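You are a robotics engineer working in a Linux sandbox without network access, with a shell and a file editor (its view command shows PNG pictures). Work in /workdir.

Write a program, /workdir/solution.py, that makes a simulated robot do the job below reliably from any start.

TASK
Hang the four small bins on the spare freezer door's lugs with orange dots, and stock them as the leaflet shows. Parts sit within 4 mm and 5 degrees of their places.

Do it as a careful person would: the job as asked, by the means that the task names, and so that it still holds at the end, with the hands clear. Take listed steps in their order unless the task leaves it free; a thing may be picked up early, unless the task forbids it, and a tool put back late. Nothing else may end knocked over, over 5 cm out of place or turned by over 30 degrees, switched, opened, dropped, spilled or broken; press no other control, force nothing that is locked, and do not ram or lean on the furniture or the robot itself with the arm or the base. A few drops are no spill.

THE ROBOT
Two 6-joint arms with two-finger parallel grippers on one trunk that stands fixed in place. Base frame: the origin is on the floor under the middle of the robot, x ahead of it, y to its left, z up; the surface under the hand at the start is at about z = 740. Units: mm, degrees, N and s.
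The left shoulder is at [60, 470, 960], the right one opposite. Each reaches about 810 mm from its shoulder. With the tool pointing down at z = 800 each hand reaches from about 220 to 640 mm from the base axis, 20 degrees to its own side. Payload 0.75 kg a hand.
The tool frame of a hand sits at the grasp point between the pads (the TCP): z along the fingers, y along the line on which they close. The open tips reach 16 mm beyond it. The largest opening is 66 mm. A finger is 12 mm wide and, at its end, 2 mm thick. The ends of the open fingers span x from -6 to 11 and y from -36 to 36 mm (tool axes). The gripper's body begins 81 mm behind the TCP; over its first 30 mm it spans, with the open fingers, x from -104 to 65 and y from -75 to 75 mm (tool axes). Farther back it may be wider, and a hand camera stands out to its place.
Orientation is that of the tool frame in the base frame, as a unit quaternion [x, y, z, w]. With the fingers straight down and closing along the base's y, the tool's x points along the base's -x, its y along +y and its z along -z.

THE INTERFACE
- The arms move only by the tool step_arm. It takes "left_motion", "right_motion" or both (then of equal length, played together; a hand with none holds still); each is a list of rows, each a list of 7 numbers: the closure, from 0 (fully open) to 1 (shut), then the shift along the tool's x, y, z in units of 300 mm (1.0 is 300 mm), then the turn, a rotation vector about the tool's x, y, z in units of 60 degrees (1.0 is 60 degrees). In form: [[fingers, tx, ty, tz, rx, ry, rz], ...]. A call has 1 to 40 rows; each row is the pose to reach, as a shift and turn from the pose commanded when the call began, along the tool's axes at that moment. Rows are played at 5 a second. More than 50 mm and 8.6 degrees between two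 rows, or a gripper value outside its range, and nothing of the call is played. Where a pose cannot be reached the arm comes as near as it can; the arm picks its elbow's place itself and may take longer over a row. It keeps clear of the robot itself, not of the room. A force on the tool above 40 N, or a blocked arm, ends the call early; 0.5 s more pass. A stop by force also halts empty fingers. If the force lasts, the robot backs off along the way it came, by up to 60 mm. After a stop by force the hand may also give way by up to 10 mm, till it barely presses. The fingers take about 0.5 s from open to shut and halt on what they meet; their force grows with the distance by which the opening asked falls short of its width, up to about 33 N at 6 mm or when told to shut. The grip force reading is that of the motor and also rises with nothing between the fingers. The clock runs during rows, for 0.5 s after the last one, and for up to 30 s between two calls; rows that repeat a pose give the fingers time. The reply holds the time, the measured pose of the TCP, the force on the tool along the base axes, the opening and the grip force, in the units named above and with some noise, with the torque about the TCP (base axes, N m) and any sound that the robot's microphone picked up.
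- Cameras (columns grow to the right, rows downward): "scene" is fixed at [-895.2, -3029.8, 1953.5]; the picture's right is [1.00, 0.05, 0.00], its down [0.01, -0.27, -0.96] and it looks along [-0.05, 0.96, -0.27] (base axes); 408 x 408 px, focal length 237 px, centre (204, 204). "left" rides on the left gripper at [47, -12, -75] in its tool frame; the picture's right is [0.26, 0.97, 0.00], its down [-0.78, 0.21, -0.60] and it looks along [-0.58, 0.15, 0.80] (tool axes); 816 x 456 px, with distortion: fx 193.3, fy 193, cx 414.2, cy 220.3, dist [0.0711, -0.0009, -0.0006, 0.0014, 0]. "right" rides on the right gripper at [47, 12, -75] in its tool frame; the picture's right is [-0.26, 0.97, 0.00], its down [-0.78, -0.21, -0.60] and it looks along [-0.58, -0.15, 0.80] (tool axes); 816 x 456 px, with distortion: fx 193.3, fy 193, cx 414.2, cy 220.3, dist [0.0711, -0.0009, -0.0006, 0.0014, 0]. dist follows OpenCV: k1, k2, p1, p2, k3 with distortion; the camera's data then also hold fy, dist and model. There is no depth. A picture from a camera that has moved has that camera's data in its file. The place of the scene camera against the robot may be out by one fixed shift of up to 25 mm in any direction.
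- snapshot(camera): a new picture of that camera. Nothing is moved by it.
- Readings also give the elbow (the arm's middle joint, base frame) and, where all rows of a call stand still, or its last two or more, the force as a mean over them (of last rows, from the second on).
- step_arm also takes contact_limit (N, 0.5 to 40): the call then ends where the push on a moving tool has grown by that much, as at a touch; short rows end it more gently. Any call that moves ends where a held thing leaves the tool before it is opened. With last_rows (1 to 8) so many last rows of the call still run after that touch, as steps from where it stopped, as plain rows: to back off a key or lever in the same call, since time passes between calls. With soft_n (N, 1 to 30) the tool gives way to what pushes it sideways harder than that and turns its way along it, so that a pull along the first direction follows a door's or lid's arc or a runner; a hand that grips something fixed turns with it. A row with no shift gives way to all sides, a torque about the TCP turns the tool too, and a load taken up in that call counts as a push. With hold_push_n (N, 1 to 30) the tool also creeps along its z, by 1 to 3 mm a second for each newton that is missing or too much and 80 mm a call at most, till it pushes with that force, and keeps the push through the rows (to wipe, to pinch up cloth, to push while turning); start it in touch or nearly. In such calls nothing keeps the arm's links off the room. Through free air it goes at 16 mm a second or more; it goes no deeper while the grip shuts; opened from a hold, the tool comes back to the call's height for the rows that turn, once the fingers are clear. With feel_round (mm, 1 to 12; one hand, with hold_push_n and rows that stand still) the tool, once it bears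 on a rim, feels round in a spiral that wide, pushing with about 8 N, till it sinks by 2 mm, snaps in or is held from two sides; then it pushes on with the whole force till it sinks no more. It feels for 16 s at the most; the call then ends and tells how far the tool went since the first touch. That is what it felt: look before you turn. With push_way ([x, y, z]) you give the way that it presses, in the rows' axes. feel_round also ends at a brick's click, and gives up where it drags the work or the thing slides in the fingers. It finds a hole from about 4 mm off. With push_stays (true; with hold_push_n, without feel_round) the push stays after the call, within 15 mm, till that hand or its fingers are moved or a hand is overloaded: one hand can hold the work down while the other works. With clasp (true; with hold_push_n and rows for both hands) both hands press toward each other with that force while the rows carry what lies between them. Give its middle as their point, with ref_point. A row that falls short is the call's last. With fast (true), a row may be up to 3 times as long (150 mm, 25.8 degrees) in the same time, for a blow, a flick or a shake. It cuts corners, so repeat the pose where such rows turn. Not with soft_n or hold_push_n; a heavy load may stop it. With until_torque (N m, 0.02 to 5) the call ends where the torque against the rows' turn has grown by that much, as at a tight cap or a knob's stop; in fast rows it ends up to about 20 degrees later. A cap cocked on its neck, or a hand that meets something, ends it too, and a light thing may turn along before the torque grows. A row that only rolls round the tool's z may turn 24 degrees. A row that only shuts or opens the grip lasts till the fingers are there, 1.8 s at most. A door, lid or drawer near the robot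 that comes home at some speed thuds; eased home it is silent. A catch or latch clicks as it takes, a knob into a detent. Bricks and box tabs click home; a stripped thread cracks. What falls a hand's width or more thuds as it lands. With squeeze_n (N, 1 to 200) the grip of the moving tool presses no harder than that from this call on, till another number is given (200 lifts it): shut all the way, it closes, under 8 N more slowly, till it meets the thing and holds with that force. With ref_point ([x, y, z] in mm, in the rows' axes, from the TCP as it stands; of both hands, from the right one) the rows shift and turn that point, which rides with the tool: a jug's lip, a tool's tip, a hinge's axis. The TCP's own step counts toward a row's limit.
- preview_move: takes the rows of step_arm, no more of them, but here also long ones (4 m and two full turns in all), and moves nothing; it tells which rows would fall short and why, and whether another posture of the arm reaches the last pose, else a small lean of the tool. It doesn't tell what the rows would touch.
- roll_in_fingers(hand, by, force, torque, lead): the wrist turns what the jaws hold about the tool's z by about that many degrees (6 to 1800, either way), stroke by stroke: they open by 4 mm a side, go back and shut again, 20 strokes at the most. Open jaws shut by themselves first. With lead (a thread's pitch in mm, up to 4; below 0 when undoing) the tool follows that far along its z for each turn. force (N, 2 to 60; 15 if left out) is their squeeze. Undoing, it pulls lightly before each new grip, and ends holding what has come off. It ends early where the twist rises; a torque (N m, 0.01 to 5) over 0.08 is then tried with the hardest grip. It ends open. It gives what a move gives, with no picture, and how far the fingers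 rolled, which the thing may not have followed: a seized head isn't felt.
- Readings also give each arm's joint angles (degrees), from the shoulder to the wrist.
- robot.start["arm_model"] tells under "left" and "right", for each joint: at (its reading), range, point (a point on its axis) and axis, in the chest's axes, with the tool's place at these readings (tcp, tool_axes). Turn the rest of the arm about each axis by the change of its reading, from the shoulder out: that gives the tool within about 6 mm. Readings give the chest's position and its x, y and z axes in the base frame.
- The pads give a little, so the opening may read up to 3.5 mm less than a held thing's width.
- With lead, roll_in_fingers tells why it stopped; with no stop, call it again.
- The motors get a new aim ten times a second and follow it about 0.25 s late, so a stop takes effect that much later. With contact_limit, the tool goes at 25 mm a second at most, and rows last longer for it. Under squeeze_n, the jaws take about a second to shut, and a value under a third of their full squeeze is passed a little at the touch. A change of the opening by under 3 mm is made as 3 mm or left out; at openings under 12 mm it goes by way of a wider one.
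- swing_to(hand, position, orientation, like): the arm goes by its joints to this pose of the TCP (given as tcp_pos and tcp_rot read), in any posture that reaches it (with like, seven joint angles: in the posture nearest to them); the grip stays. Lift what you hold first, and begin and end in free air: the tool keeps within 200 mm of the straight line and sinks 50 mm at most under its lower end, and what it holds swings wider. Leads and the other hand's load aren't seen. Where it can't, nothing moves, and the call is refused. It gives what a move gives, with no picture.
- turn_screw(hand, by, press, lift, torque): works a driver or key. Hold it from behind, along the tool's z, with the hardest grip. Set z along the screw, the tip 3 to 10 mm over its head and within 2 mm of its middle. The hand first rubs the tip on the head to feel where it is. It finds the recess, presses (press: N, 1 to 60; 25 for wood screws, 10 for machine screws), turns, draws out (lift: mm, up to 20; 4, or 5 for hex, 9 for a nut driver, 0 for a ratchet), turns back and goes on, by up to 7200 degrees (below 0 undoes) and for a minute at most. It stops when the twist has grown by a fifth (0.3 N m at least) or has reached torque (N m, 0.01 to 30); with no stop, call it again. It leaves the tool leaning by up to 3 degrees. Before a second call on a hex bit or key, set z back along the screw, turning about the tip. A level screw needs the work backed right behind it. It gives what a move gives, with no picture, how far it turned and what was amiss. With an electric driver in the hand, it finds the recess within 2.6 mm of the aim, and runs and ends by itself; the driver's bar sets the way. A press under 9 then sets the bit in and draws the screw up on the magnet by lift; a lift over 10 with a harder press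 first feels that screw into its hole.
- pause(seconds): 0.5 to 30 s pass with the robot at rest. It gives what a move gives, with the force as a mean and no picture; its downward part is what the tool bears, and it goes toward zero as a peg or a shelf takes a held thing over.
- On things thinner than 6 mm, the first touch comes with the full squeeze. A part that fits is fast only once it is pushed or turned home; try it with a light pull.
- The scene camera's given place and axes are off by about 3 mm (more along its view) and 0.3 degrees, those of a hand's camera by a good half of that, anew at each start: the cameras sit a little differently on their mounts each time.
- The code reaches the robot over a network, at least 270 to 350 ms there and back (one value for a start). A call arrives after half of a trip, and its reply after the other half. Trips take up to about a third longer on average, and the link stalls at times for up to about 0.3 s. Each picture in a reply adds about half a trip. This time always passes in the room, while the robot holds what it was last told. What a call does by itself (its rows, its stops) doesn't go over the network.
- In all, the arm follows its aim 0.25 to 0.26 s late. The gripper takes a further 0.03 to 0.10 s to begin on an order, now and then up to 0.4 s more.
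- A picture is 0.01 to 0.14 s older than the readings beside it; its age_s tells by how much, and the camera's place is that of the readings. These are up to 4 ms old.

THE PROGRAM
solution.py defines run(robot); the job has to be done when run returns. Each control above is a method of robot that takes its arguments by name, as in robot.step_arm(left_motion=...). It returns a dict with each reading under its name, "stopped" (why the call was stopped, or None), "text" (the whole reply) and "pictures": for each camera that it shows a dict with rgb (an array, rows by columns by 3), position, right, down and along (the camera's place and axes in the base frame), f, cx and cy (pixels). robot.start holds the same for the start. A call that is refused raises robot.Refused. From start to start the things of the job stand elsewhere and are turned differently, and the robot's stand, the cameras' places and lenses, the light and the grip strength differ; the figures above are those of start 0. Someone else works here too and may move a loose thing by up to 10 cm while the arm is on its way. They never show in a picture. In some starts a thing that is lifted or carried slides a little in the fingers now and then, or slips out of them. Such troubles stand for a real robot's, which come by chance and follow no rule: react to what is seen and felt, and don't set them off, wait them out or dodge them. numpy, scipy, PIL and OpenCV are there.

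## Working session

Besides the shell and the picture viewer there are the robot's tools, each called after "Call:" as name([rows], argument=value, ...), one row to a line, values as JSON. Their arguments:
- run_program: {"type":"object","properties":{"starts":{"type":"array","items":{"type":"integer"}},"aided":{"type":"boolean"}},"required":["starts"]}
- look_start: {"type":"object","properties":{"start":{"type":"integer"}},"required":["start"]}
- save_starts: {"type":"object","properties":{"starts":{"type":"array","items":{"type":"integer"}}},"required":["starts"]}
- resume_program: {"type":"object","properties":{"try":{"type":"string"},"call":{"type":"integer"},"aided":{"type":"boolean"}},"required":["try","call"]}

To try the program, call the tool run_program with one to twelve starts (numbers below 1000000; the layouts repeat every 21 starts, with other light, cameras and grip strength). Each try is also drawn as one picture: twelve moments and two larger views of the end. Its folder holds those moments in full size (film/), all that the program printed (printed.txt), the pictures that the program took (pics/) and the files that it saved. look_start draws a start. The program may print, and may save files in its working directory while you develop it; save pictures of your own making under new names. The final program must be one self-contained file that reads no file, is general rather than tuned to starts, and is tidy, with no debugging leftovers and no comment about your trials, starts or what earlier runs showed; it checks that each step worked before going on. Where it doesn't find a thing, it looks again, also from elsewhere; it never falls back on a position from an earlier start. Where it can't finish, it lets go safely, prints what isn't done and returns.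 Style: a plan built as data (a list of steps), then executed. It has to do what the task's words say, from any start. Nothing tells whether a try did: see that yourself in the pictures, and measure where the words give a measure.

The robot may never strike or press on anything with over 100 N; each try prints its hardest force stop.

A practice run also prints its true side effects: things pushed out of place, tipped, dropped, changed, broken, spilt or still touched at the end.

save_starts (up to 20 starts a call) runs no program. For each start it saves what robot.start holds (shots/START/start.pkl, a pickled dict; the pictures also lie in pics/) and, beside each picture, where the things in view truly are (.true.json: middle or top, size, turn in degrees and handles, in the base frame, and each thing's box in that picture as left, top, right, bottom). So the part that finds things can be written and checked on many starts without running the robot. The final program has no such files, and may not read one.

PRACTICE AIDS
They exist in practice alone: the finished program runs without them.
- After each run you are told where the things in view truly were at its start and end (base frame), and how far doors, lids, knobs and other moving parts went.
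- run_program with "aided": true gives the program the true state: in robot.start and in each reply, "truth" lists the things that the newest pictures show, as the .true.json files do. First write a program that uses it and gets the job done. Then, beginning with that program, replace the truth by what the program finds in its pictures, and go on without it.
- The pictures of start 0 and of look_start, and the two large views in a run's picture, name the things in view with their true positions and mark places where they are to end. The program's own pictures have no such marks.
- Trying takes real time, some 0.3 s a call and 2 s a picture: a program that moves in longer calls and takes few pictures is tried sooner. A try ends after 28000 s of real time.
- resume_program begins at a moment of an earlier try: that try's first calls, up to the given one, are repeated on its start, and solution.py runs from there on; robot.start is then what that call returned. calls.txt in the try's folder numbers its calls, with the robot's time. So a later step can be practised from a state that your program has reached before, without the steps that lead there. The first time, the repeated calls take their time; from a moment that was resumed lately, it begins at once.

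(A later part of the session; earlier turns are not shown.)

```bash
cd /workdir; cat src/a_geo.py src/b_solid.py src/c_shape.py
```

```text
import collections
import contextlib
import copy
import functools
import itertools
import weakref

import cv2
import numpy as np
from scipy.optimize import least_squares
from scipy.sparse.csgraph import dijkstra
from scipy.spatial import ConvexHull
from scipy.spatial.transform import Rotation

inv = np.linalg.inv
norm = np.linalg.norm
UP = np.array([0.0, 0, 1])


class Trouble(Exception):
    """A step did not work."""


# ---------------------------------------------------------------- geometry

def shift(*xyz):
    """Pose that only moves, by x, y, z."""
    pose = np.eye(4)
    pose[:3, 3] = np.ravel(xyz)
    return pose


def turn(axis, degrees):
    """Pose (or poses) that only turns about the axis 'x', 'y' or 'z'."""
    k = "xyz".index(axis)
    i, j = (k + 1) % 3, (k + 2) % 3
    cos, sin = np.cos(np.radians(degrees)), np.sin(np.radians(degrees))
    pose = np.zeros(np.shape(degrees) + (4, 4))
    pose[..., k, k] = pose[..., 3, 3] = 1
    pose[..., i, i], pose[..., i, j], pose[..., j, i], pose[..., j, j] = cos, -sin, sin, cos
    return pose


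def twist(six):
    """Pose from a shift in mm and a rotation vector in degrees."""
    pose = shift(six[:3])
    pose[:3, :3] = cv2.Rodrigues(np.radians(np.asarray(six[3:6], float)))[0]
    return pose


def untwist(pose):
    return np.r_[pose[:3, 3], Rotation.from_matrix(pose[:3, :3]).as_rotvec(degrees=True)]


def apply(pose, points):
    """Points carried by a pose, or by each of several poses."""
    moved = np.asarray(points, float) @ np.swapaxes(pose[..., :3, :3], -1, -2)
    return moved + (pose[:3, 3] if pose.ndim == 2 else pose[:, None, :3, 3])


def unit(vectors):
    return vectors / np.maximum(norm(vectors, axis=-1, keepdims=True), 1e-9)


def ramp(value, low, high):
    return np.clip((value - low) / (high - low), 0, 1)


def aim(position, heading, pitch, roll=0.0):
    """Tool pose; pitch 0 points down, pitch 90 points level along the heading."""
    return shift(position) @ turn("z", heading) @ turn("y", 180 - pitch) @ turn("z", roll)


def heading_of(pose):
    return np.degrees(np.arctan2(pose[1, 0], pose[0, 0]))


def tilt_of(pose):
    return np.degrees(np.arccos(np.clip(pose[2, 2], -1, 1)))


# -------------------------------------------------------------- kinematics

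SHOULDER = {"left": np.array([60.0, 470, 960]), "right": np.array([60.0, -470, 960])}
MIRROR = {"left": -1, "right": 1}
JOINT_AXES = "zyyzyz"
LINKS = [shift(link) for link in
         [(0, 0, 0), (0, 0, 0), (60, 0, 300), (0, 0, 200), (0, 0, 100), (0, 0, 0)]]
WRIST_TO_TCP = 199.5
JOINT_LOW = np.array([-165, -98, 18, -168, 12, -168])
JOINT_HIGH = np.array([165, 66, 170, 168, 120, 168])


def chain(hand, joints):
    """Frames of the six joints and of the tool, for one or several sets of joint angles."""
    pose, frames = shift(SHOULDER[hand]), []
    for axis, link, angle in zip(JOINT_AXES, LINKS, np.transpose(joints)):
        pose = pose @ link @ turn(axis, angle * MIRROR[hand] if axis == "z" else angle)
        frames.append(pose)
    return frames + [pose @ shift(0, 0, WRIST_TO_TCP)]


def forward(hand, joints):
    return chain(hand, joints)[-1]


def inverse(hand, pose):
    """Joint angles for one or several tool poses, elbow up and wrist unflipped; NaN if out of reach."""
    x, y, z = np.moveaxis(pose[..., :3, 3] - WRIST_TO_TCP * pose[..., :3, 2] - SHOULDER[hand], -1, 0)
    upper, fore, knee = np.hypot(60, 300), 300.0, np.arctan2(60, 300)
    cosine = (x * x + y * y + z * z - upper ** 2 - fore ** 2) / (2 * upper * fore)
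    bend = np.arccos(np.where(abs(cosine) > 1, np.nan, cosine))
    yaw = np.arctan2(y, x)
    lean = np.arctan2(np.hypot(x, y), z) - knee - np.arctan2(fore * np.sin(bend), upper + fore * np.cos(bend))
    rest = turn("y", -np.degrees(lean + bend + knee)) @ turn("z", -np.degrees(yaw)) @ pose
    side = MIRROR[hand]
    return np.degrees(np.stack([side * yaw, lean, bend + knee, side * np.arctan2(rest[..., 1, 2], rest[..., 0, 2]),
                                np.arccos(np.clip(rest[..., 2, 2], -1, 1)),
                                side * np.arctan2(rest[..., 2, 1], -rest[..., 2, 0])], axis=-1))


def joint_room(joints):
    """Degrees left to the nearest joint limit; negative beyond one."""
    return np.nan_to_num(np.minimum(joints - JOINT_LOW, JOINT_HIGH - joints).min(axis=-1), nan=-99.0)
from a_geo import *

# ------------------------------------------------------------------ solids


def spaced(a, b, spacing, ends=False):
    """Points along a line."""
    count = max(1, round(norm(np.subtract(b, a)) / spacing))
    shares = np.linspace(0, 1, count + 1) if ends else (np.arange(count) + 0.5) / count
    return np.asarray(a) + shares[:, None] * np.subtract(b, a)


class Solid:
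    """Convex body round the given corners."""

    def __init__(self, corners):
        self.hull = ConvexHull(np.asarray(corners, float))
        self.corners = self.hull.points[self.hull.vertices]
        self.planes = np.unique(self.hull.equations.round(5), axis=0)

    def moved(self, pose):
        other = object.__new__(Solid)
        other.corners, other.planes = apply(pose, self.corners), self.planes @ inv(pose)
        return other

    def edges(self):
        """Both ends and both face normals of each edge."""
        normals = self.hull.equations[:, :3]
        for face, neighbours in enumerate(self.hull.neighbors):
            for k, other in enumerate(neighbours):
                if other > face and normals[face] @ normals[other] < 0.9999:
                    a, b = self.hull.points[np.delete(self.hull.simplices[face], k)]
                    yield a, b, normals[face], normals[other]

    def skin(self, spacing):
        """Points all over the surface."""
        points = [self.corners] + [spaced(a, b, spacing) for a, b, _, _ in self.edges()]
        for a, b, c in self.hull.points[self.hull.simplices]:
            count = int(max(norm(b - a), norm(c - a)) / spacing) + 1
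            points += [spaced(a + (b - a) * s, a + (c - a) * s, spacing)
                       for s in np.linspace(0, 1, count + 1)[1:]]
        points = np.vstack(points)
        return points[np.unique((points / (0.7 * spacing)).round(), axis=0, return_index=True)[1]]

    def gap(self, points):
        """Distance of the points from the solid (never too large); negative inside."""
        return (points @ self.planes[:, :3].T + self.planes[:, 3]).max(axis=-1)

    def hides(self, eye, points, margin=0.0):
        """Which points lie behind the solid, grown by the margin, as seen from the eye."""
        start = self.planes[:, :3] @ eye + self.planes[:, 3] - margin
        rate = (points - eye) @ self.planes[:, :3].T + 1e-9
        share = -start / rate
        enter = np.where(rate < 0, share, 0).max(axis=-1)
        return np.maximum(enter, 0) < np.where(rate > 0, share, 1).min(axis=-1).clip(max=1)


def block(x, y, z):
    """Box between the given pairs of bounds."""
    return Solid(list(itertools.product(x, y, z)))


def rod(a, b, radius, sides=12):
    """Prism round the line from a to b."""
    across = np.linalg.svd([np.subtract(b, a)])[2][1:]
    angles = np.arange(sides) * 2 * np.pi / sides
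    ring = radius * np.c_[np.cos(angles), np.sin(angles)] @ across
    return Solid(np.vstack([ring + a, ring + b]))


def least_gap(points, solids, far=60.0):
    """Smallest distance between the points and the solids, up to far."""
    points = points.reshape(-1, 3)
    low, high = points.min(axis=0), points.max(axis=0)
    for solid in solids:
        start, end = solid.corners.min(axis=0) - max(far, 0), solid.corners.max(axis=0) + max(far, 0)
        if (start < high).all() and (end > low).all():
            near = points[((points > start) & (points < end)).all(axis=1)]
            if len(near):
                far = min(far, solid.gap(near).min())
    return far


# The hand, in the tool's frame. A finger's y counts outward from the inner face of its tip.
FULL_OPENING = 66.0
FINGER = [Solid([(x, y, z) for x, ys, z in [(-2, (0, 2.5), 16), (9, (0, 2.5), 16), (18, (4.5, 20.5), -39),
                                            (-16, (4.5,), -39), (-23, (25.5,), -46),
                                            (-22, (6.5, 26), -60), (19, (6.5, 25), -60)] for y in ys]),
          Solid([(x, y, z) for xs, z in [((0, 18), -41), ((0, 25), -49), ((-22, 25), -57),
                                         ((-22, 19), -81)] for x in xs for y in (6.5, 25)])]
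PALM = [block((-30, 30), (-75, 75), (-111, -81)), block((30, 66), (-34, 34), (-110, -68)),
        block((-104, -30), (-24, 24), (-145, -88)), block((-38, 38), (-36, 36), (-225, -111))]
PADS, TIPS = (3.5, 0, 9), (3.5, 0, 16)    # where the fingers bear on a thing, and where they end
FINGER_SKIN = np.vstack([FINGER[0].skin(8), FINGER[1].skin(16)])
PALM_SKIN = np.vstack([part.skin(17) for part in PALM])
FOREARM_SKIN = rod((0, 0, 0), (0, 0, 100), 40, 6).skin(35)


def finger_poses(opening):
    return [shift(0, side * opening / 2, 0) @ np.diag([1.0, side, 1, 1]) for side in (1, -1)]


@functools.lru_cache(64)
def hand_skin(opening):
    return np.vstack([apply(pose, FINGER_SKIN) for pose in finger_poses(opening)] + [PALM_SKIN])
from b_solid import *

# ------------------------------------------------------------------ things

BLUE, ORANGE, YELLOW, GREEN, PURPLE, GREY = range(6)


def edge_marks(solid, tint, along=None):
    """Marks on a solid's edges: point, direction, two face normals, outward way and tint."""
    return [np.r_[point, unit(b - a), first, second, first + second, tint]
            for a, b, first, second in solid.edges()
            if along is None or abs(unit(b - a) @ unit(along)) > 0.99
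            for point in spaced(a, b, 4)]


def print_marks(a, b, normal, outward, tint):
    """Marks on the border of a colour printed on a face."""
    return [np.r_[point, unit(np.subtract(b, a)), normal, 0, 0, 0, outward, tint]
            for point in spaced(a, b, 4)]


def patches(xs, ys, zs, normal, tint, sign=1):
    """Spots of known colour: point, normal, tint, and whether they have it (1) or lack it (-1)."""
    return [np.r_[point, normal, tint, sign] for point in itertools.product(xs, ys, zs)]


class Shape:
    """A kind of thing. Its origin is under its middle; x points into the door when in place."""

    def __init__(self, name, size, weight, tint, heart, symmetry, solids, marks, coat, width, squeeze, give=0.0):
        self.name, self.size, self.tint, self.symmetry = name, np.array(size, float), tint, symmetry
        self.solids, self.marks, self.coat = solids, np.array(marks), np.array(coat)
        self.weight = weight    # N
        self.heart = heart    # a point that shows the tint from most sides
        self.skin = np.vstack([solid.skin(14) for solid in solids])
        self.middle = shift(0, 0, size[2] / 2)
        self.width = width    # the least and the greatest opening of fingers that hold it
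        self.squeeze = squeeze    # the grip (N) that it bears, which makes it thinner by give (mm)
        self.gripped = copy.copy(self)
        self.gripped.marks = self.marks * np.r_[1 - give / size[0], np.ones(15)]

    def apart(self, a, b):
        """How far two poses of this shape differ: the larger of mm between the middles, and degrees."""
        move = inv(a @ self.middle) @ b @ self.middle
        period = self.symmetry or 1e-3
        return max(norm(move[:3, 3]), tilt_of(move), abs((heading_of(move) + period / 2) % period - period / 2))


def bin_shape():
    corner = [(-30.5 - 8.3 * np.sin(a), 79 + 8.3 * np.cos(a), 56.7) for a in np.linspace(0, np.pi / 2, 4)]
    half = np.array([(-11, 87.3, 56.7)] + corner)
    rim = np.vstack([half, half[::-1] * [1, -1, 1]])
    marks, coat = [], []
    for a, b in zip(rim, rim[1:]):
        marks += edge_marks(rod(a, b, 3), BLUE, along=b - a)
        coat += [np.r_[point, 0, 0, 0, BLUE, 1] for point in spaced(a, b, 12) if norm(b - a) > 8]
    walls = [block((-40, 42), (-88, 88), (0, 3)), block((-42, -36), (-90, 90), (0, 60)),
             block((39, 42), (-88, 88), (0, 60))]
    for side in (1, -1):
        ys = (side * 88, side * 96.5)
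        marks += edge_marks(block((5, 30), ys, (49, 54)), BLUE)
        marks += edge_marks(block((23, 30), ys, (37, 49)), BLUE, along=np.array([0, 0, 1]))
        coat += patches((9, 17, 26), [side * 92], [52], (0, 0, 0), BLUE)
        coat += patches((-3, 37), [side * 87], [56.7], (0, 0, 0), BLUE, -1)
        walls += [block((-40, 42), (side * 85, side * 88), (0, 60)), block((5, 30), ys, (49, 54))]
    coat += patches((-52, -25), (-60, -20, 20, 60), [56.7], (0, 0, 0), BLUE, -1)
    return Shape("bin", (84, 193, 60), 1.0, BLUE, (-38.8, 0, 56.7), 360, walls, marks, coat, (1.2, 8), 200)


def can_shape():
    label = rod((0, 0, 37), (0, 0, 87.3), 26, 40)
    marks, coat = edge_marks(label, ORANGE, along=np.array([0, 0, 1])), []
    for a, b, first, second in label.edges():
        if abs(a[2] - b[2]) < 1:
            side, cap = sorted((first, second), key=lambda normal: abs(normal[2]))
            marks += print_marks(a, b, side, cap, ORANGE)
            if cap[2] > 0:
                marks += print_marks(*(np.array([a, b]) * [0.965, 0.965, 0] + [0, 0, 97.8]), cap, side, GREY)
    for angle in np.radians(np.arange(0, 360, 30)):
        x, y = np.cos(angle), np.sin(angle)
        coat += patches([26 * x], [26 * y], (46, 74, 82), (x, y, 0), ORANGE)
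        coat += patches([18 * x], [18 * y], [98], (0, 0, 1), ORANGE, -1)
    body = rod((0, 0, 0), (0, 0, 98), 26.3, 16)
    return Shape("can", (52, 52, 98), 2.0, ORANGE, (0, 0, 62), 0, [body], marks, coat, (42, 55), 24)


def pack_shape(name, size, weight, tint, band=None):
    x, y, z = size[0] / 2, size[1] / 2, size[2]
    body = block((-x, x), (-y, y), (0, z))
    xs, ys = np.linspace(4 - x, x - 4, 3), np.linspace(4 - y, y - 4, 6)
    marks = edge_marks(block((0.35 - x, x - 0.35), (0.35 - y, y - 0.35), (1, z - 0.8)), tint)
    coat = patches(xs, ys, [z], (0, 0, 1), tint)
    for side in (1, -1):
        coat += patches(xs, [side * y], (25, z - 35, z - 8), (0, side, 0), tint)
        if band:
            coat += patches([side * x], ys, (20, band - 8), (side, 0, 0), tint)
            coat += patches([side * x], ys[[0, -1]], (band + 4, z - 4), (side, 0, 0), GREEN)
            for height, way in ((band, -1), (z - 0.9, 1)):
                marks += print_marks((side * x, -y, height), (side * x, y, height), (side, 0, 0),
                                     (-0.01 * side, 0, way), GREEN)
        else:
            coat += patches([side * x], ys, [z - 5], (side, 0, 0), tint)
    return Shape(name, size, weight, tint, (0, 0, 50), 180, [body], marks, coat, (2 * x - 8, 2 * x + 14), 15, 2.0)


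BIN, CAN = bin_shape(), can_shape()
CARTON = pack_shape("carton", (42, 76, 92), 2.0, YELLOW, band=64.3)
BOX = pack_shape("box", (46, 158, 98), 5.0, PURPLE)

# The door, in its own frame (see DOT_SITES).
LUG_HEIGHTS = 95.0 + 45.0 * np.arange(8)
DOOR_BODY = ([block((44, 90), (-240, 240), (0, 482))]
             + [block((0, 44), ys, (0, 482)) for ys in ((-224, -206), (-9, 9), (206, 224))])
DOOR_PARTS = ([block((14, 44), (-224, 224), (458, 482)), block((30, 44), (-224, 224), (0, 50))]
              + [block((-56, 174), ys, (0, 24)) for ys in ((-216, -170), (170, 216))]
              + [block((10, 23), ys, (z - 5, z + 5)) for z in LUG_HEIGHTS
                 for ys in ((-206, -197.5), (-17.5, 17.5), (197.5, 206))])


class Thing:
    """One bin, can, carton or box, and where it was last seen."""

    def __init__(self, shape, pose):
        self.shape, self.pose = shape, pose
        self.home = pose    # where it last stood on the table
        self.step = None    # the step that has put it on the door

    @property
    def solids(self):
        return [solid.moved(self.pose) for solid in self.shape.solids]
```

```bash
cd /workdir; cat src/d_view.py src/f_fit.py; cat dev/spy.py dev/full.py dev/base.py dev/ex15.py dev/mk.sh dev/lg.sh dev/nl.sh
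```

```text
from c_shape import *

# ---------------------------------------------------------------- pictures

CLEAR_ROWS = 420    # the hand's body hides the rows below


def eye_pose(picture):
    left, _, right = np.linalg.svd(np.c_[picture["right"], picture["down"], picture["along"]])
    pose = shift(picture["position"])
    pose[:3, :3] = left @ right
    return pose


def sample(image, pixels):
    """Values of an image of bytes between its pixels, from 0 to 1."""
    grid = pixels.reshape(-1, 2).astype(np.float32)
    grid = np.pad(grid, ((0, -len(grid) % 512 or 512), (0, 0))).reshape(-1, 512, 2)
    values = cv2.remap(image, grid, None, cv2.INTER_LINEAR, borderMode=cv2.BORDER_REPLICATE)
    values = values.reshape((-1,) + image.shape[2:])[:pixels.size // 2]
    return values.reshape(pixels.shape[:-1] + image.shape[2:]) / np.float32(255)


class View:
    """A picture of a hand camera, placed by the calibration of its arm."""

    def __init__(self, picture, calibration, opening):
        self.calibration, self.opening = calibration, opening
        self.image = cv2.GaussianBlur(picture["rgb"], (0, 0), 0.7)
        self.focus = np.array([picture["f"], picture["fy"]])
        self.centre = np.array([picture["cx"], picture["cy"]]) - 0.5
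        self.distortion = np.asarray(picture["dist"], float)
        self.joints = calibration.readings(picture)
        self.dots, self.whites = self.find_dots(picture["rgb"])

    @property
    def tool(self):
        return self.calibration.tool(self.joints)

    @property
    def pose(self):
        placed = self.calibration.placed
        if self not in placed:
            placed[self] = self.calibration.camera(self.joints)
        return placed[self]

    def pixels(self, local):
        """Pixels of points in the camera's frame; far outside for points it cannot see."""
        depth = np.maximum(local[..., 2], 1e-3)
        x, y = local[..., 0] / depth, local[..., 1] / depth
        k1, k2, p1, p2, _ = self.distortion
        r = np.minimum(x * x + y * y, 12)
        gain = 1 + r * (k1 + k2 * r)
        bent = np.stack([x * gain + 2 * p1 * x * y + p2 * (r + 2 * x * x),
                         y * gain + 2 * p2 * x * y + p1 * (r + 2 * y * y)], axis=-1)
        return np.clip(bent, -20, 20) * self.focus + self.centre

    def project(self, points):
        return self.pixels(apply(inv(self.pose), points))

    def rays(self, pixels):
        """Directions of pixels in the camera's frame."""
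        bent = (pixels - self.centre) / self.focus
        straight = bent
        for _ in range(12):
            seen = (self.pixels(np.c_[straight, np.ones(len(bent))]) - self.centre) / self.focus
            straight = straight + 0.6 * (bent - seen)
        return unit(np.c_[straight, np.ones(len(bent))])

    def clear(self):
        """Image that is white where neither the fingers nor the hand's body are in the way."""
        height, width = self.image.shape[:2]
        grid = np.stack(np.meshgrid(np.arange(1.5, width, 4), np.arange(1.5, height, 4)), axis=-1)
        eye = self.calibration.eye
        far = apply(eye, 300 * self.rays(grid.reshape(-1, 2)))
        hidden = np.any([part.moved(pose).hides(eye[:3, 3], far, 1.2)
                         for pose in finger_poses(self.opening) for part in FINGER], axis=0)
        clear = cv2.resize(np.uint8(255) * ~hidden.reshape(grid.shape[:2]), (width, height))
        clear[:2] = clear[CLEAR_ROWS:] = clear[:, :2] = clear[:, -2:] = 0
        return clear

    def colours(self, pixels):
        """The colours of pixels, with the door's white as 1."""
        return sample(self.image, pixels) * 255 / self.calibration.white

    def tints(self):
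        """Images of how well each pixel has each tint. Glare may hide blue or yellow."""
        planes = np.array(cv2.split(self.image), np.float32)
        glare = ramp(planes, 240, 250)
        planes /= self.calibration.white[:, None, None]
        light = planes.max(axis=0) + 0.06
        red, green, blue = planes / light
        tints = {
            BLUE: np.maximum(ramp(np.minimum(green, blue) - red, 0.06, 0.13) * ramp(light, 0.2, 0.35)
                             * ramp(blue - green, -0.06, 0), 0.5 * glare[1] * glare[2]),
            ORANGE: ramp(red - green, 0.2, 0.3) * ramp(green - blue, 0.1, 0.2),
            YELLOW: np.maximum(ramp(2 * green - red - blue, 0.22, 0.4) * ramp(green - red, 0.12, 0.05),
                               0.5 * glare[0] * glare[1]),
            GREEN: ramp(green - red, 0, 0.12) * ramp(green - blue, 0.1, 0.2),
            PURPLE: ramp(np.minimum(red, blue) - green, 0.1, 0.22),
            GREY: ramp(abs(red - green) + abs(green - blue), 0.35, 0.2)}
        return [(255 * tints[tint]).astype(np.uint8) for tint in sorted(tints)]

    def tint(self, tints, pixels):
        """How well the pixels have their tints, one tint for each along the first axis."""
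        values = np.zeros(pixels.shape[:-1])
        for tint in np.unique(tints):
            values[tints == tint] = sample(self.tints[int(tint)], pixels[tints == tint])
        return values

    def shows(self, points, solids=()):
        """Which points are in the picture, clear of the hand and in front of the solids."""
        seen, eye = sample(self.clear, self.project(points)) > 0.7, self.pose[:3, 3]
        for solid in solids:
            seen[seen] = ~solid.hides(eye, points[seen], 0.5)
        return seen

    @staticmethod
    def find_dots(rgb):
        """Middles of the orange spots that lie on a pale ground, and the colours of that ground."""
        image = cv2.GaussianBlur(rgb[:CLEAR_ROWS].astype(np.float32), (0, 0), 0.6) + 1
        red, green, blue = np.moveaxis(image, -1, 0)
        orange = (red > 1.3 * green) & (red > 1.4 * blue) & (red > 30) & (green > 0.8 * blue)
        _, labels, boxes, _ = cv2.connectedComponentsWithStats(orange.astype(np.uint8))
        dots, whites = [], []
        for label, (x, y, wide, high, area) in enumerate(boxes):
            if not (max(3, 0.35 * wide * high) < area < 1500 and 4 < x < image.shape[1] - wide - 4
                    and 4 < y < CLEAR_ROWS - high - 4):
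                continue
            window = np.s_[y - 4:y + high + 4, x - 4:x + wide + 4]
            spot = (labels[window] == label).astype(np.uint8)
            near, around = (cv2.dilate(spot, np.ones((size, size))) > 0 for size in (5, 7))
            ground = image[window][around & ~near]
            white = np.median(ground, axis=0)
            if white[2] < 0.7 * white[0] or (ground.max(axis=1) < 0.35 * white.max()).mean() > 0.02:
                continue
            strength = (image[window] / white) @ [1, -0.5, -0.5]
            weights = ramp(strength / np.percentile(strength[spot > 0], 75), 0.15, 0.85) * near
            if weights.sum() > 1:
                dots.append([np.average(axis, weights=weights) for axis in np.mgrid[window][::-1]])
                whites.append(white)
        return np.reshape(dots, (-1, 2)), np.reshape(whites, (-1, 3))
from e_cal import *

# ---------------------------------------------------------------- finding

GRAZING = 0.25    # a face seen more obliquely than this cosine mirrors the room


def edges_near(shape, pose, pivot, view, solids, spread):
    """Compare a shape's outline with a picture.

    For each mark in view: how its pixel moves across the edge with the pose, how sure its place is,
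    the offsets of the picture's edges near it, how likely each is the mark's, and the mark's weight.
    """
    marks = shape.marks
    sight = unit(apply(inv(pose), view.pose[:3, 3]) - marks[:, :3])
    first, second = (sight * marks[:, 6:9]).sum(axis=1), (sight * marks[:, 9:12]).sum(axis=1)
    printed = ~marks[:, 9:12].any(axis=1)
    sharp = (marks[:, 6:9] * marks[:, 9:12]).sum(axis=1) < 0.5
    first, second = first > GRAZING * sharp, second > GRAZING * sharp
    crease = sharp & first & second
    shown = np.where(printed, first, crease | (first != second))
    shown[shown] = view.shows(apply(pose, marks[shown, :3]), solids)
    marks, crease = marks[shown], crease[shown]

    points = apply(pose, marks[:, :3])
    pixels, ahead, outside = view.project(np.array(
        [points] + [apply(pose, marks[:, :3] + 0.5 * marks[:, way]) for way in (np.s_[3:6], np.s_[12:15])]))
    normals = unit(ahead - pixels) @ [[0, 1], [-1, 0]]
    normals *= np.sign((normals * (outside - pixels)).sum(axis=1, keepdims=True))
    nudges = np.array([pivot @ twist(0.1 * step) @ inv(pivot) for step in np.eye(6)])
    rates = 10 * ((view.project(apply(nudges, points)) - pixels) * normals).sum(axis=2).T
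    blur = np.hypot(norm(rates * spread, axis=1), 0.6).clip(max=16)

    reach = int(2.5 * blur.max(initial=0)) + 4
    steps = np.arange(-reach, reach + 1.0)
    line = pixels[:, None] + steps[:, None] * normals[:, None]
    colours, tint = view.colours(line), view.tint(marks[:, 15], line)
    change = norm(colours[:, 2:] - colours[:, :-2], axis=2)
    before, peak, after = change[:, :-2], change[:, 1:-1], change[:, 2:]
    offsets = steps[2:-2] + 0.5 * (after - before) / np.maximum(2 * peak - before - after, 1e-6)
    inner, outer = np.maximum(tint[:, :-4], tint[:, 1:-3]), tint[:, 4:]
    clear = sample(view.clear, line) > 0.7
    likely = (ramp(peak / (colours[:, 2:-2].max(axis=2) + 0.1), 0.025, 0.2) * np.sqrt(inner)
              * np.where(crease[:, None], outer, 1 - np.where(marks[:, 15:] == GREY, 0, 0.75) * outer)
              * (peak > before) * (peak >= after) * clear[:, :-4] * clear[:, 4:])
    weights = (4 * norm(ahead - pixels, axis=1)).clip(max=1) * np.where(crease, 0.5, 1)
    return rates, blur, offsets.clip(-reach, reach), likely, weights


class Fit:
    """The pose at which a shape lies best on the edges in some pictures.

    The spread tells how far the first guess may be off, as shifts and turns in the pivot's frame.
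    """

    def __init__(self, shape, guess, views, spread, solids=(), pivot=None):
        start = guess @ shape.middle if pivot is None else pivot
        spread, state, local = np.array(spread, float), np.zeros(6), inv(start) @ guess
        for scale in 1, 0.8, 0.6, 0.4, 0.25, 0.15, 0.08, 0.04, 0, 0:
            pivot = start @ twist(state)
            firmness, pull = np.diag(spread ** -2), -state / spread ** 2
            agreed = self.seen = 0.0
            for view in views:
                rates, blur, offsets, likely, weights = edges_near(
                    shape, pivot @ local, pivot, view, solids, scale * spread)
                shares = likely * np.exp(-0.5 * (offsets / blur[:, None]) ** 2)
                total = shares.sum(axis=1)
                trust = 0.3 * weights / (total + 0.15) / blur ** 2
                firmness = firmness + rates.T @ (rates * (trust * total)[:, None])
                pull = pull + rates.T @ (trust * (shares * offsets).sum(axis=1))
                agreed += weights @ (likely * (abs(offsets) < 1.2)).sum(axis=1).clip(max=0.3) / 0.3
                self.seen += weights.sum()
            state = state + np.linalg.solve(firmness, pull)
        self.pose = start @ twist(state) @ local
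        self.doubt = np.sqrt(np.diag(inv(firmness)))
        self.edges = agreed / (self.seen + 3)
        self.colour = support(shape, self.pose[None], views, solids)[0]


def support(shape, poses, views, solids=()):
    """For each pose, how well the pictures show the shape's colours there, up to 1."""
    coat = shape.coat
    points = apply(poses, coat[:, :3]).swapaxes(0, 1)
    normals = (coat[:, 3:6] @ poses[:, :3, :3].swapaxes(1, 2)).swapaxes(0, 1)
    sums, counts = np.zeros((2,) + points.shape[:2])
    for view in views:
        facing = (normals * unit(view.pose[:3, 3] - points)).sum(axis=2)
        shown = view.shows(points, solids) * np.where(normals.any(axis=2), ramp(facing, 0.1, 0.5), 1)
        sums += shown * view.tint(coat[:, 6], view.project(points))
        counts += shown
    has, lacks = coat[:, 7] > 0, coat[:, 7] < 0
    return (sums[has].sum(axis=0) / (counts[has].sum(axis=0) + 2)
            - sums[lacks].sum(axis=0) / (counts[lacks].sum(axis=0) + 2))


def best_views(views, points, solids, count=7):
    """The views that show most of the points, and from nearest."""
    worth = [np.sum(view.shows(points, solids) / norm(points - view.pose[:3, 3], axis=1)) for view in views]
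    return [views[k] for k in np.argsort(worth)[-count:]]


def guesses(shape, views, solids, count):
    """Poses at which the shape, standing on the table among the solids, may be."""
    hearts = np.array(list(itertools.product(range(320, 720, 4), range(-420, 660, 4), [TABLE + 3 + shape.heart[2]])))
    shown = np.array([view.shows(hearts, solids) for view in views])
    tinted = np.array([sample(view.tints[shape.tint], view.project(hearts)) for view in views])
    votes = (tinted * shown).sum(axis=0) / (shown.sum(axis=0) + 0.5)
    turns = turn("z", np.arange(0, shape.symmetry or 1, 6 if shape is BIN else 15)) @ shift(-np.array(shape.heart))
    hearts = hearts[np.argsort(-votes)[:min(40000 // len(turns), (votes > 0.15).sum())]]
    if not len(hearts):
        return []
    poses = (np.array([shift(heart) for heart in hearts])[:, None] @ turns).reshape(-1, 4, 4)
    values, cells = np.zeros(len(poses)), (poses[:, :2, 3] // 120) @ [1, 100]
    for cell in np.unique(cells):
        part = poses[cells == cell]
        values[cells == cell] = support(shape, part, best_views(views, part[::20, :3, 3] + [0, 0, 50], solids))
    found = []
    while len(found) < count and values.max() > 0.2:
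        found.append(poses[values.argmax()])
        values[norm(poses[:, :3, 3] - found[-1][:3, 3], axis=1) < 25] = 0
    return found
import traceback,builtins
LOGF=open('log.txt','w')
def print(*a): builtins.print(*a,file=LOGF,flush=True)
PEEK=True; MEAS=[]; SNAPS=[]
class Spy:
    def __init__(s,r): s.r=r; s.start=r.start; s.Refused=r.Refused; s.truth=r.start.get('truth'); s.t=0; s.n=0; s.pic=None; s.prev=None
    job=None; told=set()
    def watch(s,truth):
        if not s.job or not truth or not s.job.things: return
        held=[a.held for a in s.job.arms if a.held]
        for t in true_things(truth):
            c=np.array(t.raw['centre'])+GAUGE; ds=[norm(apply(u.pose,u.shape.middle[:3,3])-c) for u in s.job.things if u.shape is t.shape]+[norm(apply(a.tool@a.hold,a.held.shape.middle[:3,3])-c) for a in s.job.arms if a.held]
            if ds and min(ds)>9 and s.job.door is not None and (key:=tuple(c//3)) not in s.told and not s.told.add(key): print('   WATCH',s.n,t.shape.name,c-GAUGE,t.raw['yaw'],t.raw['tilt'],f'{min(ds):.0f}')
    def __getattr__(s,k):
        f=getattr(s.r,k)
        def call(**kw):
            if s.t>3000: raise TimeoutError
            x=f(**kw); s.t=x.get('t',s.t); s.n+=1
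            if k=='snapshot': s.truth=x.get('truth'); s.pic=x['pictures'][kw['camera']]; SNAPS.append(dict(n=s.n,hand=kw['camera'],pic=packpic(s.pic),truth=s.truth,reply={a:b for a,b in x.items() if a not in('pictures','truth')},prev=s.prev))
            else: s.prev={a:b for a,b in x.items() if a not in('pictures','truth')}
            if k=='snapshot': s.watch(x.get('truth'))
            if x.get('stopped'): print('   STOP',k,x['stopped'])
            snd=[l for l in x.get('text','').split('\n') if not l.startswith(('t:','left_','right_','chest','taken','left joints allow','right joints allow'))]
            if snd: print('   TEXT',s.n,snd)
            return x
        return call
GAUGE=np.zeros(3)
def terr(truth,thing):
    ts=[t for t in true_things(truth) if t.shape is thing.shape]
    if not ts: return None,'unseen'
    m=apply(thing.pose,thing.shape.middle[:3,3])-GAUGE; t=min(ts,key=lambda t:norm(np.array(t.raw['centre'])-m)); r=t.raw
    sym=thing.shape.symmetry; dy=((heading_of(thing.pose)-r['yaw']-90+sym/2)%sym-sym/2) if sym else 0
    return t,f"true{np.array(r['centre'],float)} yaw{(r['yaw']+180)%180-90:.0f} tilt{r['tilt']}/{r['foot_top_z'][1]-r['foot_top_z'][0]-thing.shape.size[2]:.0f} err{m-r['centre']} dyaw{dy:.1f} tilt{tilt_of(thing.pose):.1f}"
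def caldict(a): return {k:v for k,v in a.calibration.__dict__.items() if k!='placed'}
def packpic(p): return dict(p,rgb=cv2.imencode('.png',p['rgb'])[1])
def instrument(spy):
    f0=Fit.__init__; FITS=[]
    def finit(self,*a,**k): f0(self,*a,**k); FITS[:]=FITS[-1:]+[self]
    Fit.__init__=finit
    m0=Job.measure
    def measure(self,arm,thing,spread,*a,**k):
        import sys
        tag=sys._getframe(1).f_code.co_name+('-nb' if 'least' in k else ''); guess=arm.tool@arm.hold if thing is arm.held else thing.pose; fit=None
        try:
            r=m0(self,arm,thing,spread,*a,**k); fit=[f for f in FITS if f.pose is thing.pose][0]; return r
        finally:
            print(f' {spy.n} {tag}',terr(spy.truth,thing)[1],f'e{fit.edges:.2f} c{fit.colour:.2f} n{fit.seen:.0f}' if fit else 'FAILED',f'op{arm.opening}',f'd{r:.1f}' if fit else '')
            MEAS.append(dict(n=spy.n,tag=tag,hand=arm.hand,opening=arm.opening,pic=SNAPS[-1]['pic'],truth=spy.truth,shape=thing.shape.name,guess=guess,pose=thing.pose,held=thing is arm.held,spread=spread,cal=caldict(arm),door=self.door,others=[(t.shape.name,t.pose) for t in self.things if t is not thing]))
    Job.measure=measure
    s0=Arm.settle
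    def settle(self,goal,*a,**k):
        n=spy.n; r=s0(self,goal,*a,**k)
        if spy.n-n>2 or r>1.5: print(f'   settle {spy.n-n} tries miss {r:.1f}',self.tool[:3,3]-goal[:3,3],'bias',self.bias)
        return r
    Arm.settle=settle
    t0=Arm.route
    def route(self,goal,solids,margin):
        t=time.time(); p=t0(self,goal,solids,margin)
        if p is None or margin<24 or time.time()-t>2: print(f'   route m{margin}',None if p is None else len(p),f'{time.time()-t:.1f}s')
        return p
    Arm.route=route
    p0=Job.pick
    def pick(self,m,*a,**k):
        g=m.grasp.pose; print(f'  move {m.arm.hand} v{m.value:.1f} from{(m.pose[:3,3]-GAUGE)[:2].round()} hd{heading_of(m.pose):.0f} tcp{g[:3,3].round()} z{g[:3,2].round(2)} x{g[:3,0].round(1)}'); return p0(self,m,*a,**k)
    Job.pick=pick
    n0=Job.find
    def find(self,views):
        dd=[x['centre'] for s in SNAPS for x in s['truth'] or [] if x['name']=='spare freezer door']
        if dd and not GAUGE.any(): GAUGE[:]=self.door[:3,3]-[dd[0][0]-59,dd[0][1],740]; print('gauge',GAUGE,'door',dd[0],'levels',self.levels.tolist())
        t=time.time(); n0(self,views); print(' find',len(views),'views',len(self.things),f'things {time.time()-t:.0f}s')
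        seen={tuple(x['centre']):x for s in SNAPS[-len(views):] for x in s['truth'] or [] if x['name'] in NAMES}
        for th in self.things:
            if not th.step:
                u,txt=terr(list(seen.values()),th)
                if u is None or th.shape.apart(th.pose,shift(GAUGE)@u.pose)>2: print('   ',th.shape.name,txt)
    Job.find=find
    g0=Arm.grip
    def grip(self,opening,*a,**k):
        import sys
        th=self.held; pk=PEEK and th and th.step and th.shape is not BIN and sys._getframe(1).f_code.co_name=='let_go'
        def show(tag): sn=spy.snapshot(camera=self.hand); u=Thing(th.shape,self.tool@self.hold); print('   ',tag,terr(sn['truth'],u)[1],f'j3 {self.joints[2]:.0f}')
        if pk: show('down')
        g0(self,opening,*a,**k)
        if pk: show('open')
    Arm.grip=grip
    q0=Job.perform
    def perform(self,step):
        n=spy.n
        if self.error(step)[0]>=9: print('#',step.words,f't{spy.t:.0f} call{spy.n}')
        q0(self,step)
        if spy.n>n: STATES[spy.n]=freeze(self)
    Job.perform=perform
    j0=Job.__init__
    def init(self,*a): j0(self,*a); spy.job=self
    Job.__init__=init
STATES={}
def freeze(job):
    return pickle.dumps(dict(gauge=GAUGE,door=job.door,levels=job.levels,span=job.span,grounds=[(g.corners,h) for g,h in job.grounds],things=[(t.shape.name,t.pose,t.home,PLAN.index(t.step) if t.step else None) for t in job.things],
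      arms=[({k:v for k,v in a.__dict__.items() if k in('joints','opening','closure','command','bias','drag','read_tool')},caldict(a)) for a in job.arms]))
def thaw(spy,run,call):
    d=pickle.loads(pickle.load(open(f'/workdir/runs/{run}/states.pkl','rb'))[call]); SH={s.name:s for s in (BIN,CAN,CARTON,BOX)}
    spy.start=dict(pickle.load(open('/workdir/shots/0/start.pkl','rb'))); job=Job(spy,PLAN); spy.n=call; GAUGE[:]=d['gauge']
    job.grounds=[(Solid(c),h) for c,h in d.get('grounds',[])]
    for k in 'door','levels','span': setattr(job,k,d[k])
    for n,p,h,s in d['things']: t=Thing(SH[n],p); t.home=h; t.step=None if s is None else PLAN[s]; job.things.append(t)
    for a,(x,c) in zip(job.arms,d['arms']): a.__dict__.update(x); a.calibration.__dict__.update(c); a.calibration.adopt(a.calibration.values)
    if not job.grounds:
        th=job.things; job.things=[Thing(t.shape,t.home) for t in th]
        st=pickle.load(open(f'/workdir/runs/{run}/snaps.pkl','rb'))[0]; job.things=true_things(st['truth'])
        for t in job.things: t.pose=shift(GAUGE)@t.pose
        job.note_grounds(); job.things=th
    job.sure=True; return job
def dump(spy):
    pickle.dump(MEAS,open('meas.pkl','wb')); pickle.dump(STATES,open('states.pkl','wb'))
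    pickle.dump((dict(spy.r.start,pictures={h:packpic(p) for h,p in spy.r.start['pictures'].items()}),SNAPS),open('snaps.pkl','wb'))
def known_job(robot):
    spy=Spy(robot); instrument(spy); job=Job(spy,PLAN); arms,job.door,s=known(spy); job.arms=list(arms.values()); spy.job=job; job.levels=np.array([[0,4],[1,5]])
    job.things=true_things(robot.start['truth']); ys=np.concatenate([apply(t.pose,t.shape.skin)[:,1] for t in job.things]); job.span=ys.min(),ys.max(); job.sure=True; job.note_grounds()
    return spy,job
_e0=Arm.easiest
def _easy(self,runs,costs,solids,opening,least):
    import sys
    r=_e0(self,runs,costs,solids,opening,least)
    if opening==0 and r[1] is not None: print('  shove',self.hand,f'v{r[0]:.1f} cost{costs[r[1]]:.1f} z',runs[r[1],0,:3,2].round(2),'x',runs[r[1],0,:3,0].round(1),'stroke',runs[r[1],1,:3,3]-runs[r[1],0,:3,3])
    return r
Arm.easiest=_easy
real_run=run
def run(robot):
    spy=Spy(robot); instrument(spy)
    try: real_run(spy)
    except Exception: builtins.print(traceback.format_exc()[-300:]); print(traceback.format_exc())
    print('end t',spy.t,'door',None if spy.job.door is None else spy.job.door[:3,3],spy.job.levels.tolist(),[round(spy.job.error(s)[0],1) for s in PLAN]); dump(spy)
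import pickle,time
np.set_printoptions(suppress=True,precision=1,linewidth=170)
def known(robot):
    arms={h:Arm(robot,h) for h in ('left','right')}
    for s in (0,2,3,6,10,12,15,19):
        st,cv=pickle.load(open('/workdir/dev/calv.pkl','rb'))[s]
        if np.allclose(st,robot.start['left_tcp_pos'],atol=1.0):
            for h,a in arms.items(): a.calibration.adopt(cv[h][0]); a.calibration.white=cv[h][1]
            return arms,shift(626,166 if s==10 else 116,740),s
    raise SystemExit('unknown start')
NAMES={'small door bin':BIN,'peach nectar can':CAN,'lemon ice carton':CARTON,'freeze pop box':BOX}
def true_things(truth):
    out=[]
    for t in truth or []:
        if t['name'] in NAMES:
            sh=NAMES[t['name']]; th=Thing(sh,shift(t['centre'])@turn('z',t['yaw']+90)@shift(0,0,-sh.size[2]/2)); th.raw=t; out.append(th)
    return out
def peek(robot,a,shape,near,tag=''):
    sn=robot.snapshot(camera=a.hand); LOG.append((tag,a.hand,a.opening,sn['pictures'][a.hand],sn['truth']))
    ts=[t for t in true_things(sn['truth']) if t.shape is shape]
    if not ts: print(tag,'unseen'); return None
    t=min(ts,key=lambda t:norm(t.pose[:3,3]-near[:3,3])); r=t.raw
    print(tag,r['centre'],r['yaw'],r['tilt'],{k:v for k,v in r.items() if k not in('name','centre','yaw','tilt','size','foot_top_z')},'want',apply(near,shape.middle[:3,3]),'open',a.opening); return t
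LOG=[]
def cocked(shape,al,be,off,flip,extra=8):
    d,w,H=shape.size; h=d*np.tan(np.radians(al))+extra; op=d*np.cos(np.radians(al))+h*np.sin(np.radians(al))
    R=turn('y',180-al)@turn('x',be)@turn('z',flip); c=turn('y',-al)[:3,0]
    return shift(np.array([-d/2,off,H-h])+c*op/2-16*R[:3,2])@R,op
DOOR=DOOR_BODY+DOOR_PARTS
def run(robot):
    t=robot.start['t']; spy=Spy(robot); instrument(spy)
    if t<1500: job=thaw(spy,'037_start17',487); L=((6,(0,-3)),(6,(3,0)),(6,(-4,0)),(5,(-3,0)),(5,(0,-3)),(5,(3,3)),(2,(0,-3)),(2,(0,3)),(3,(-3,0)),(3,(3,0)),(4,(-3,2)))
    else: job=thaw(spy,'037_start5',733); L=((9,(0,-3)),(9,(9,0)),(9,(-9,0)),(9,(4,0)),(9,(-4,0)),(9,(0,3)),(9,(-2,-2.5)),(6,(-3,0)),(5,(0,-3)),(3,(-3,0)))
    want=[None]; m0=Job.miss
    Job.miss=lambda self,th: (want[0]-apply(th.pose,th.shape.middle[:3,3]))*[1,1,0]
    for i,o in L:
        try:
            th=job.error(PLAN[i])[1]; a=apply(th.pose,th.shape.middle[:3,3]); want[0]=a+[*o,0]; t0=spy.t
            print('## ',th.shape.name,i,o,'want',want[0]-GAUGE); job.nudge(th); print('   => left',job.miss(th),f'yaw{heading_of(th.pose):.1f} t{spy.t-t0:.0f}')
        except Exception: print(traceback.format_exc()[-200:]); job.clear_hands()
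    print('end',spy.t); dump(spy)
#!/bin/bash
cd /workdir/src; python3 ../dev/build.py $(ls [a-y]_*.py) $(for f in "$@"; do echo ../dev/$f; done); python3 -c "import ast;ast.parse(open('/workdir/solution.py').read())"
#!/bin/bash
# brief log: lg.sh run [from-pattern]
for d in /workdir/runs/$1*; do echo "== $(basename $d)"; awk -v p="${2:-.}" '$0~p{f=1} f' $d/log.txt | grep -v -E '^ [0-9]+ (pick|carry|hang|set_down) .* d[0-2]\.[0-9]$|settle|route|TEXT|-nb|^# hang the lower|open true' | sed 's/ c0\.[0-9]*//; s/ dyaw/ dy/; s/  */ /g' | cut -c1-${W:-150} | awk '!(s[$0]++)' | head -${N:-45}; done
#!/bin/bash
grep -v -E 'TEXT|settle|route' /workdir/runs/$1*/log.txt | sed 's/ c0\.[0-9]*//; s/ dyaw[-0-9.]*//; s/  */ /g; s/ e0\..*//; s/ err.*//; s/stroke.*//; s/cost[0-9.]*//; s/ x \[.*//; s/ 0\. *\]/]/; s/ true//; s/ tilt[0-9/]*//; s/^ left //; s/^ [0-9]* reach_for/at/; s/^ [0-9]* nudge//; s/ shove//; s/\[ /[/g' | tr '\n' '|' | sed 's/|##/\n##/g'; echo
```

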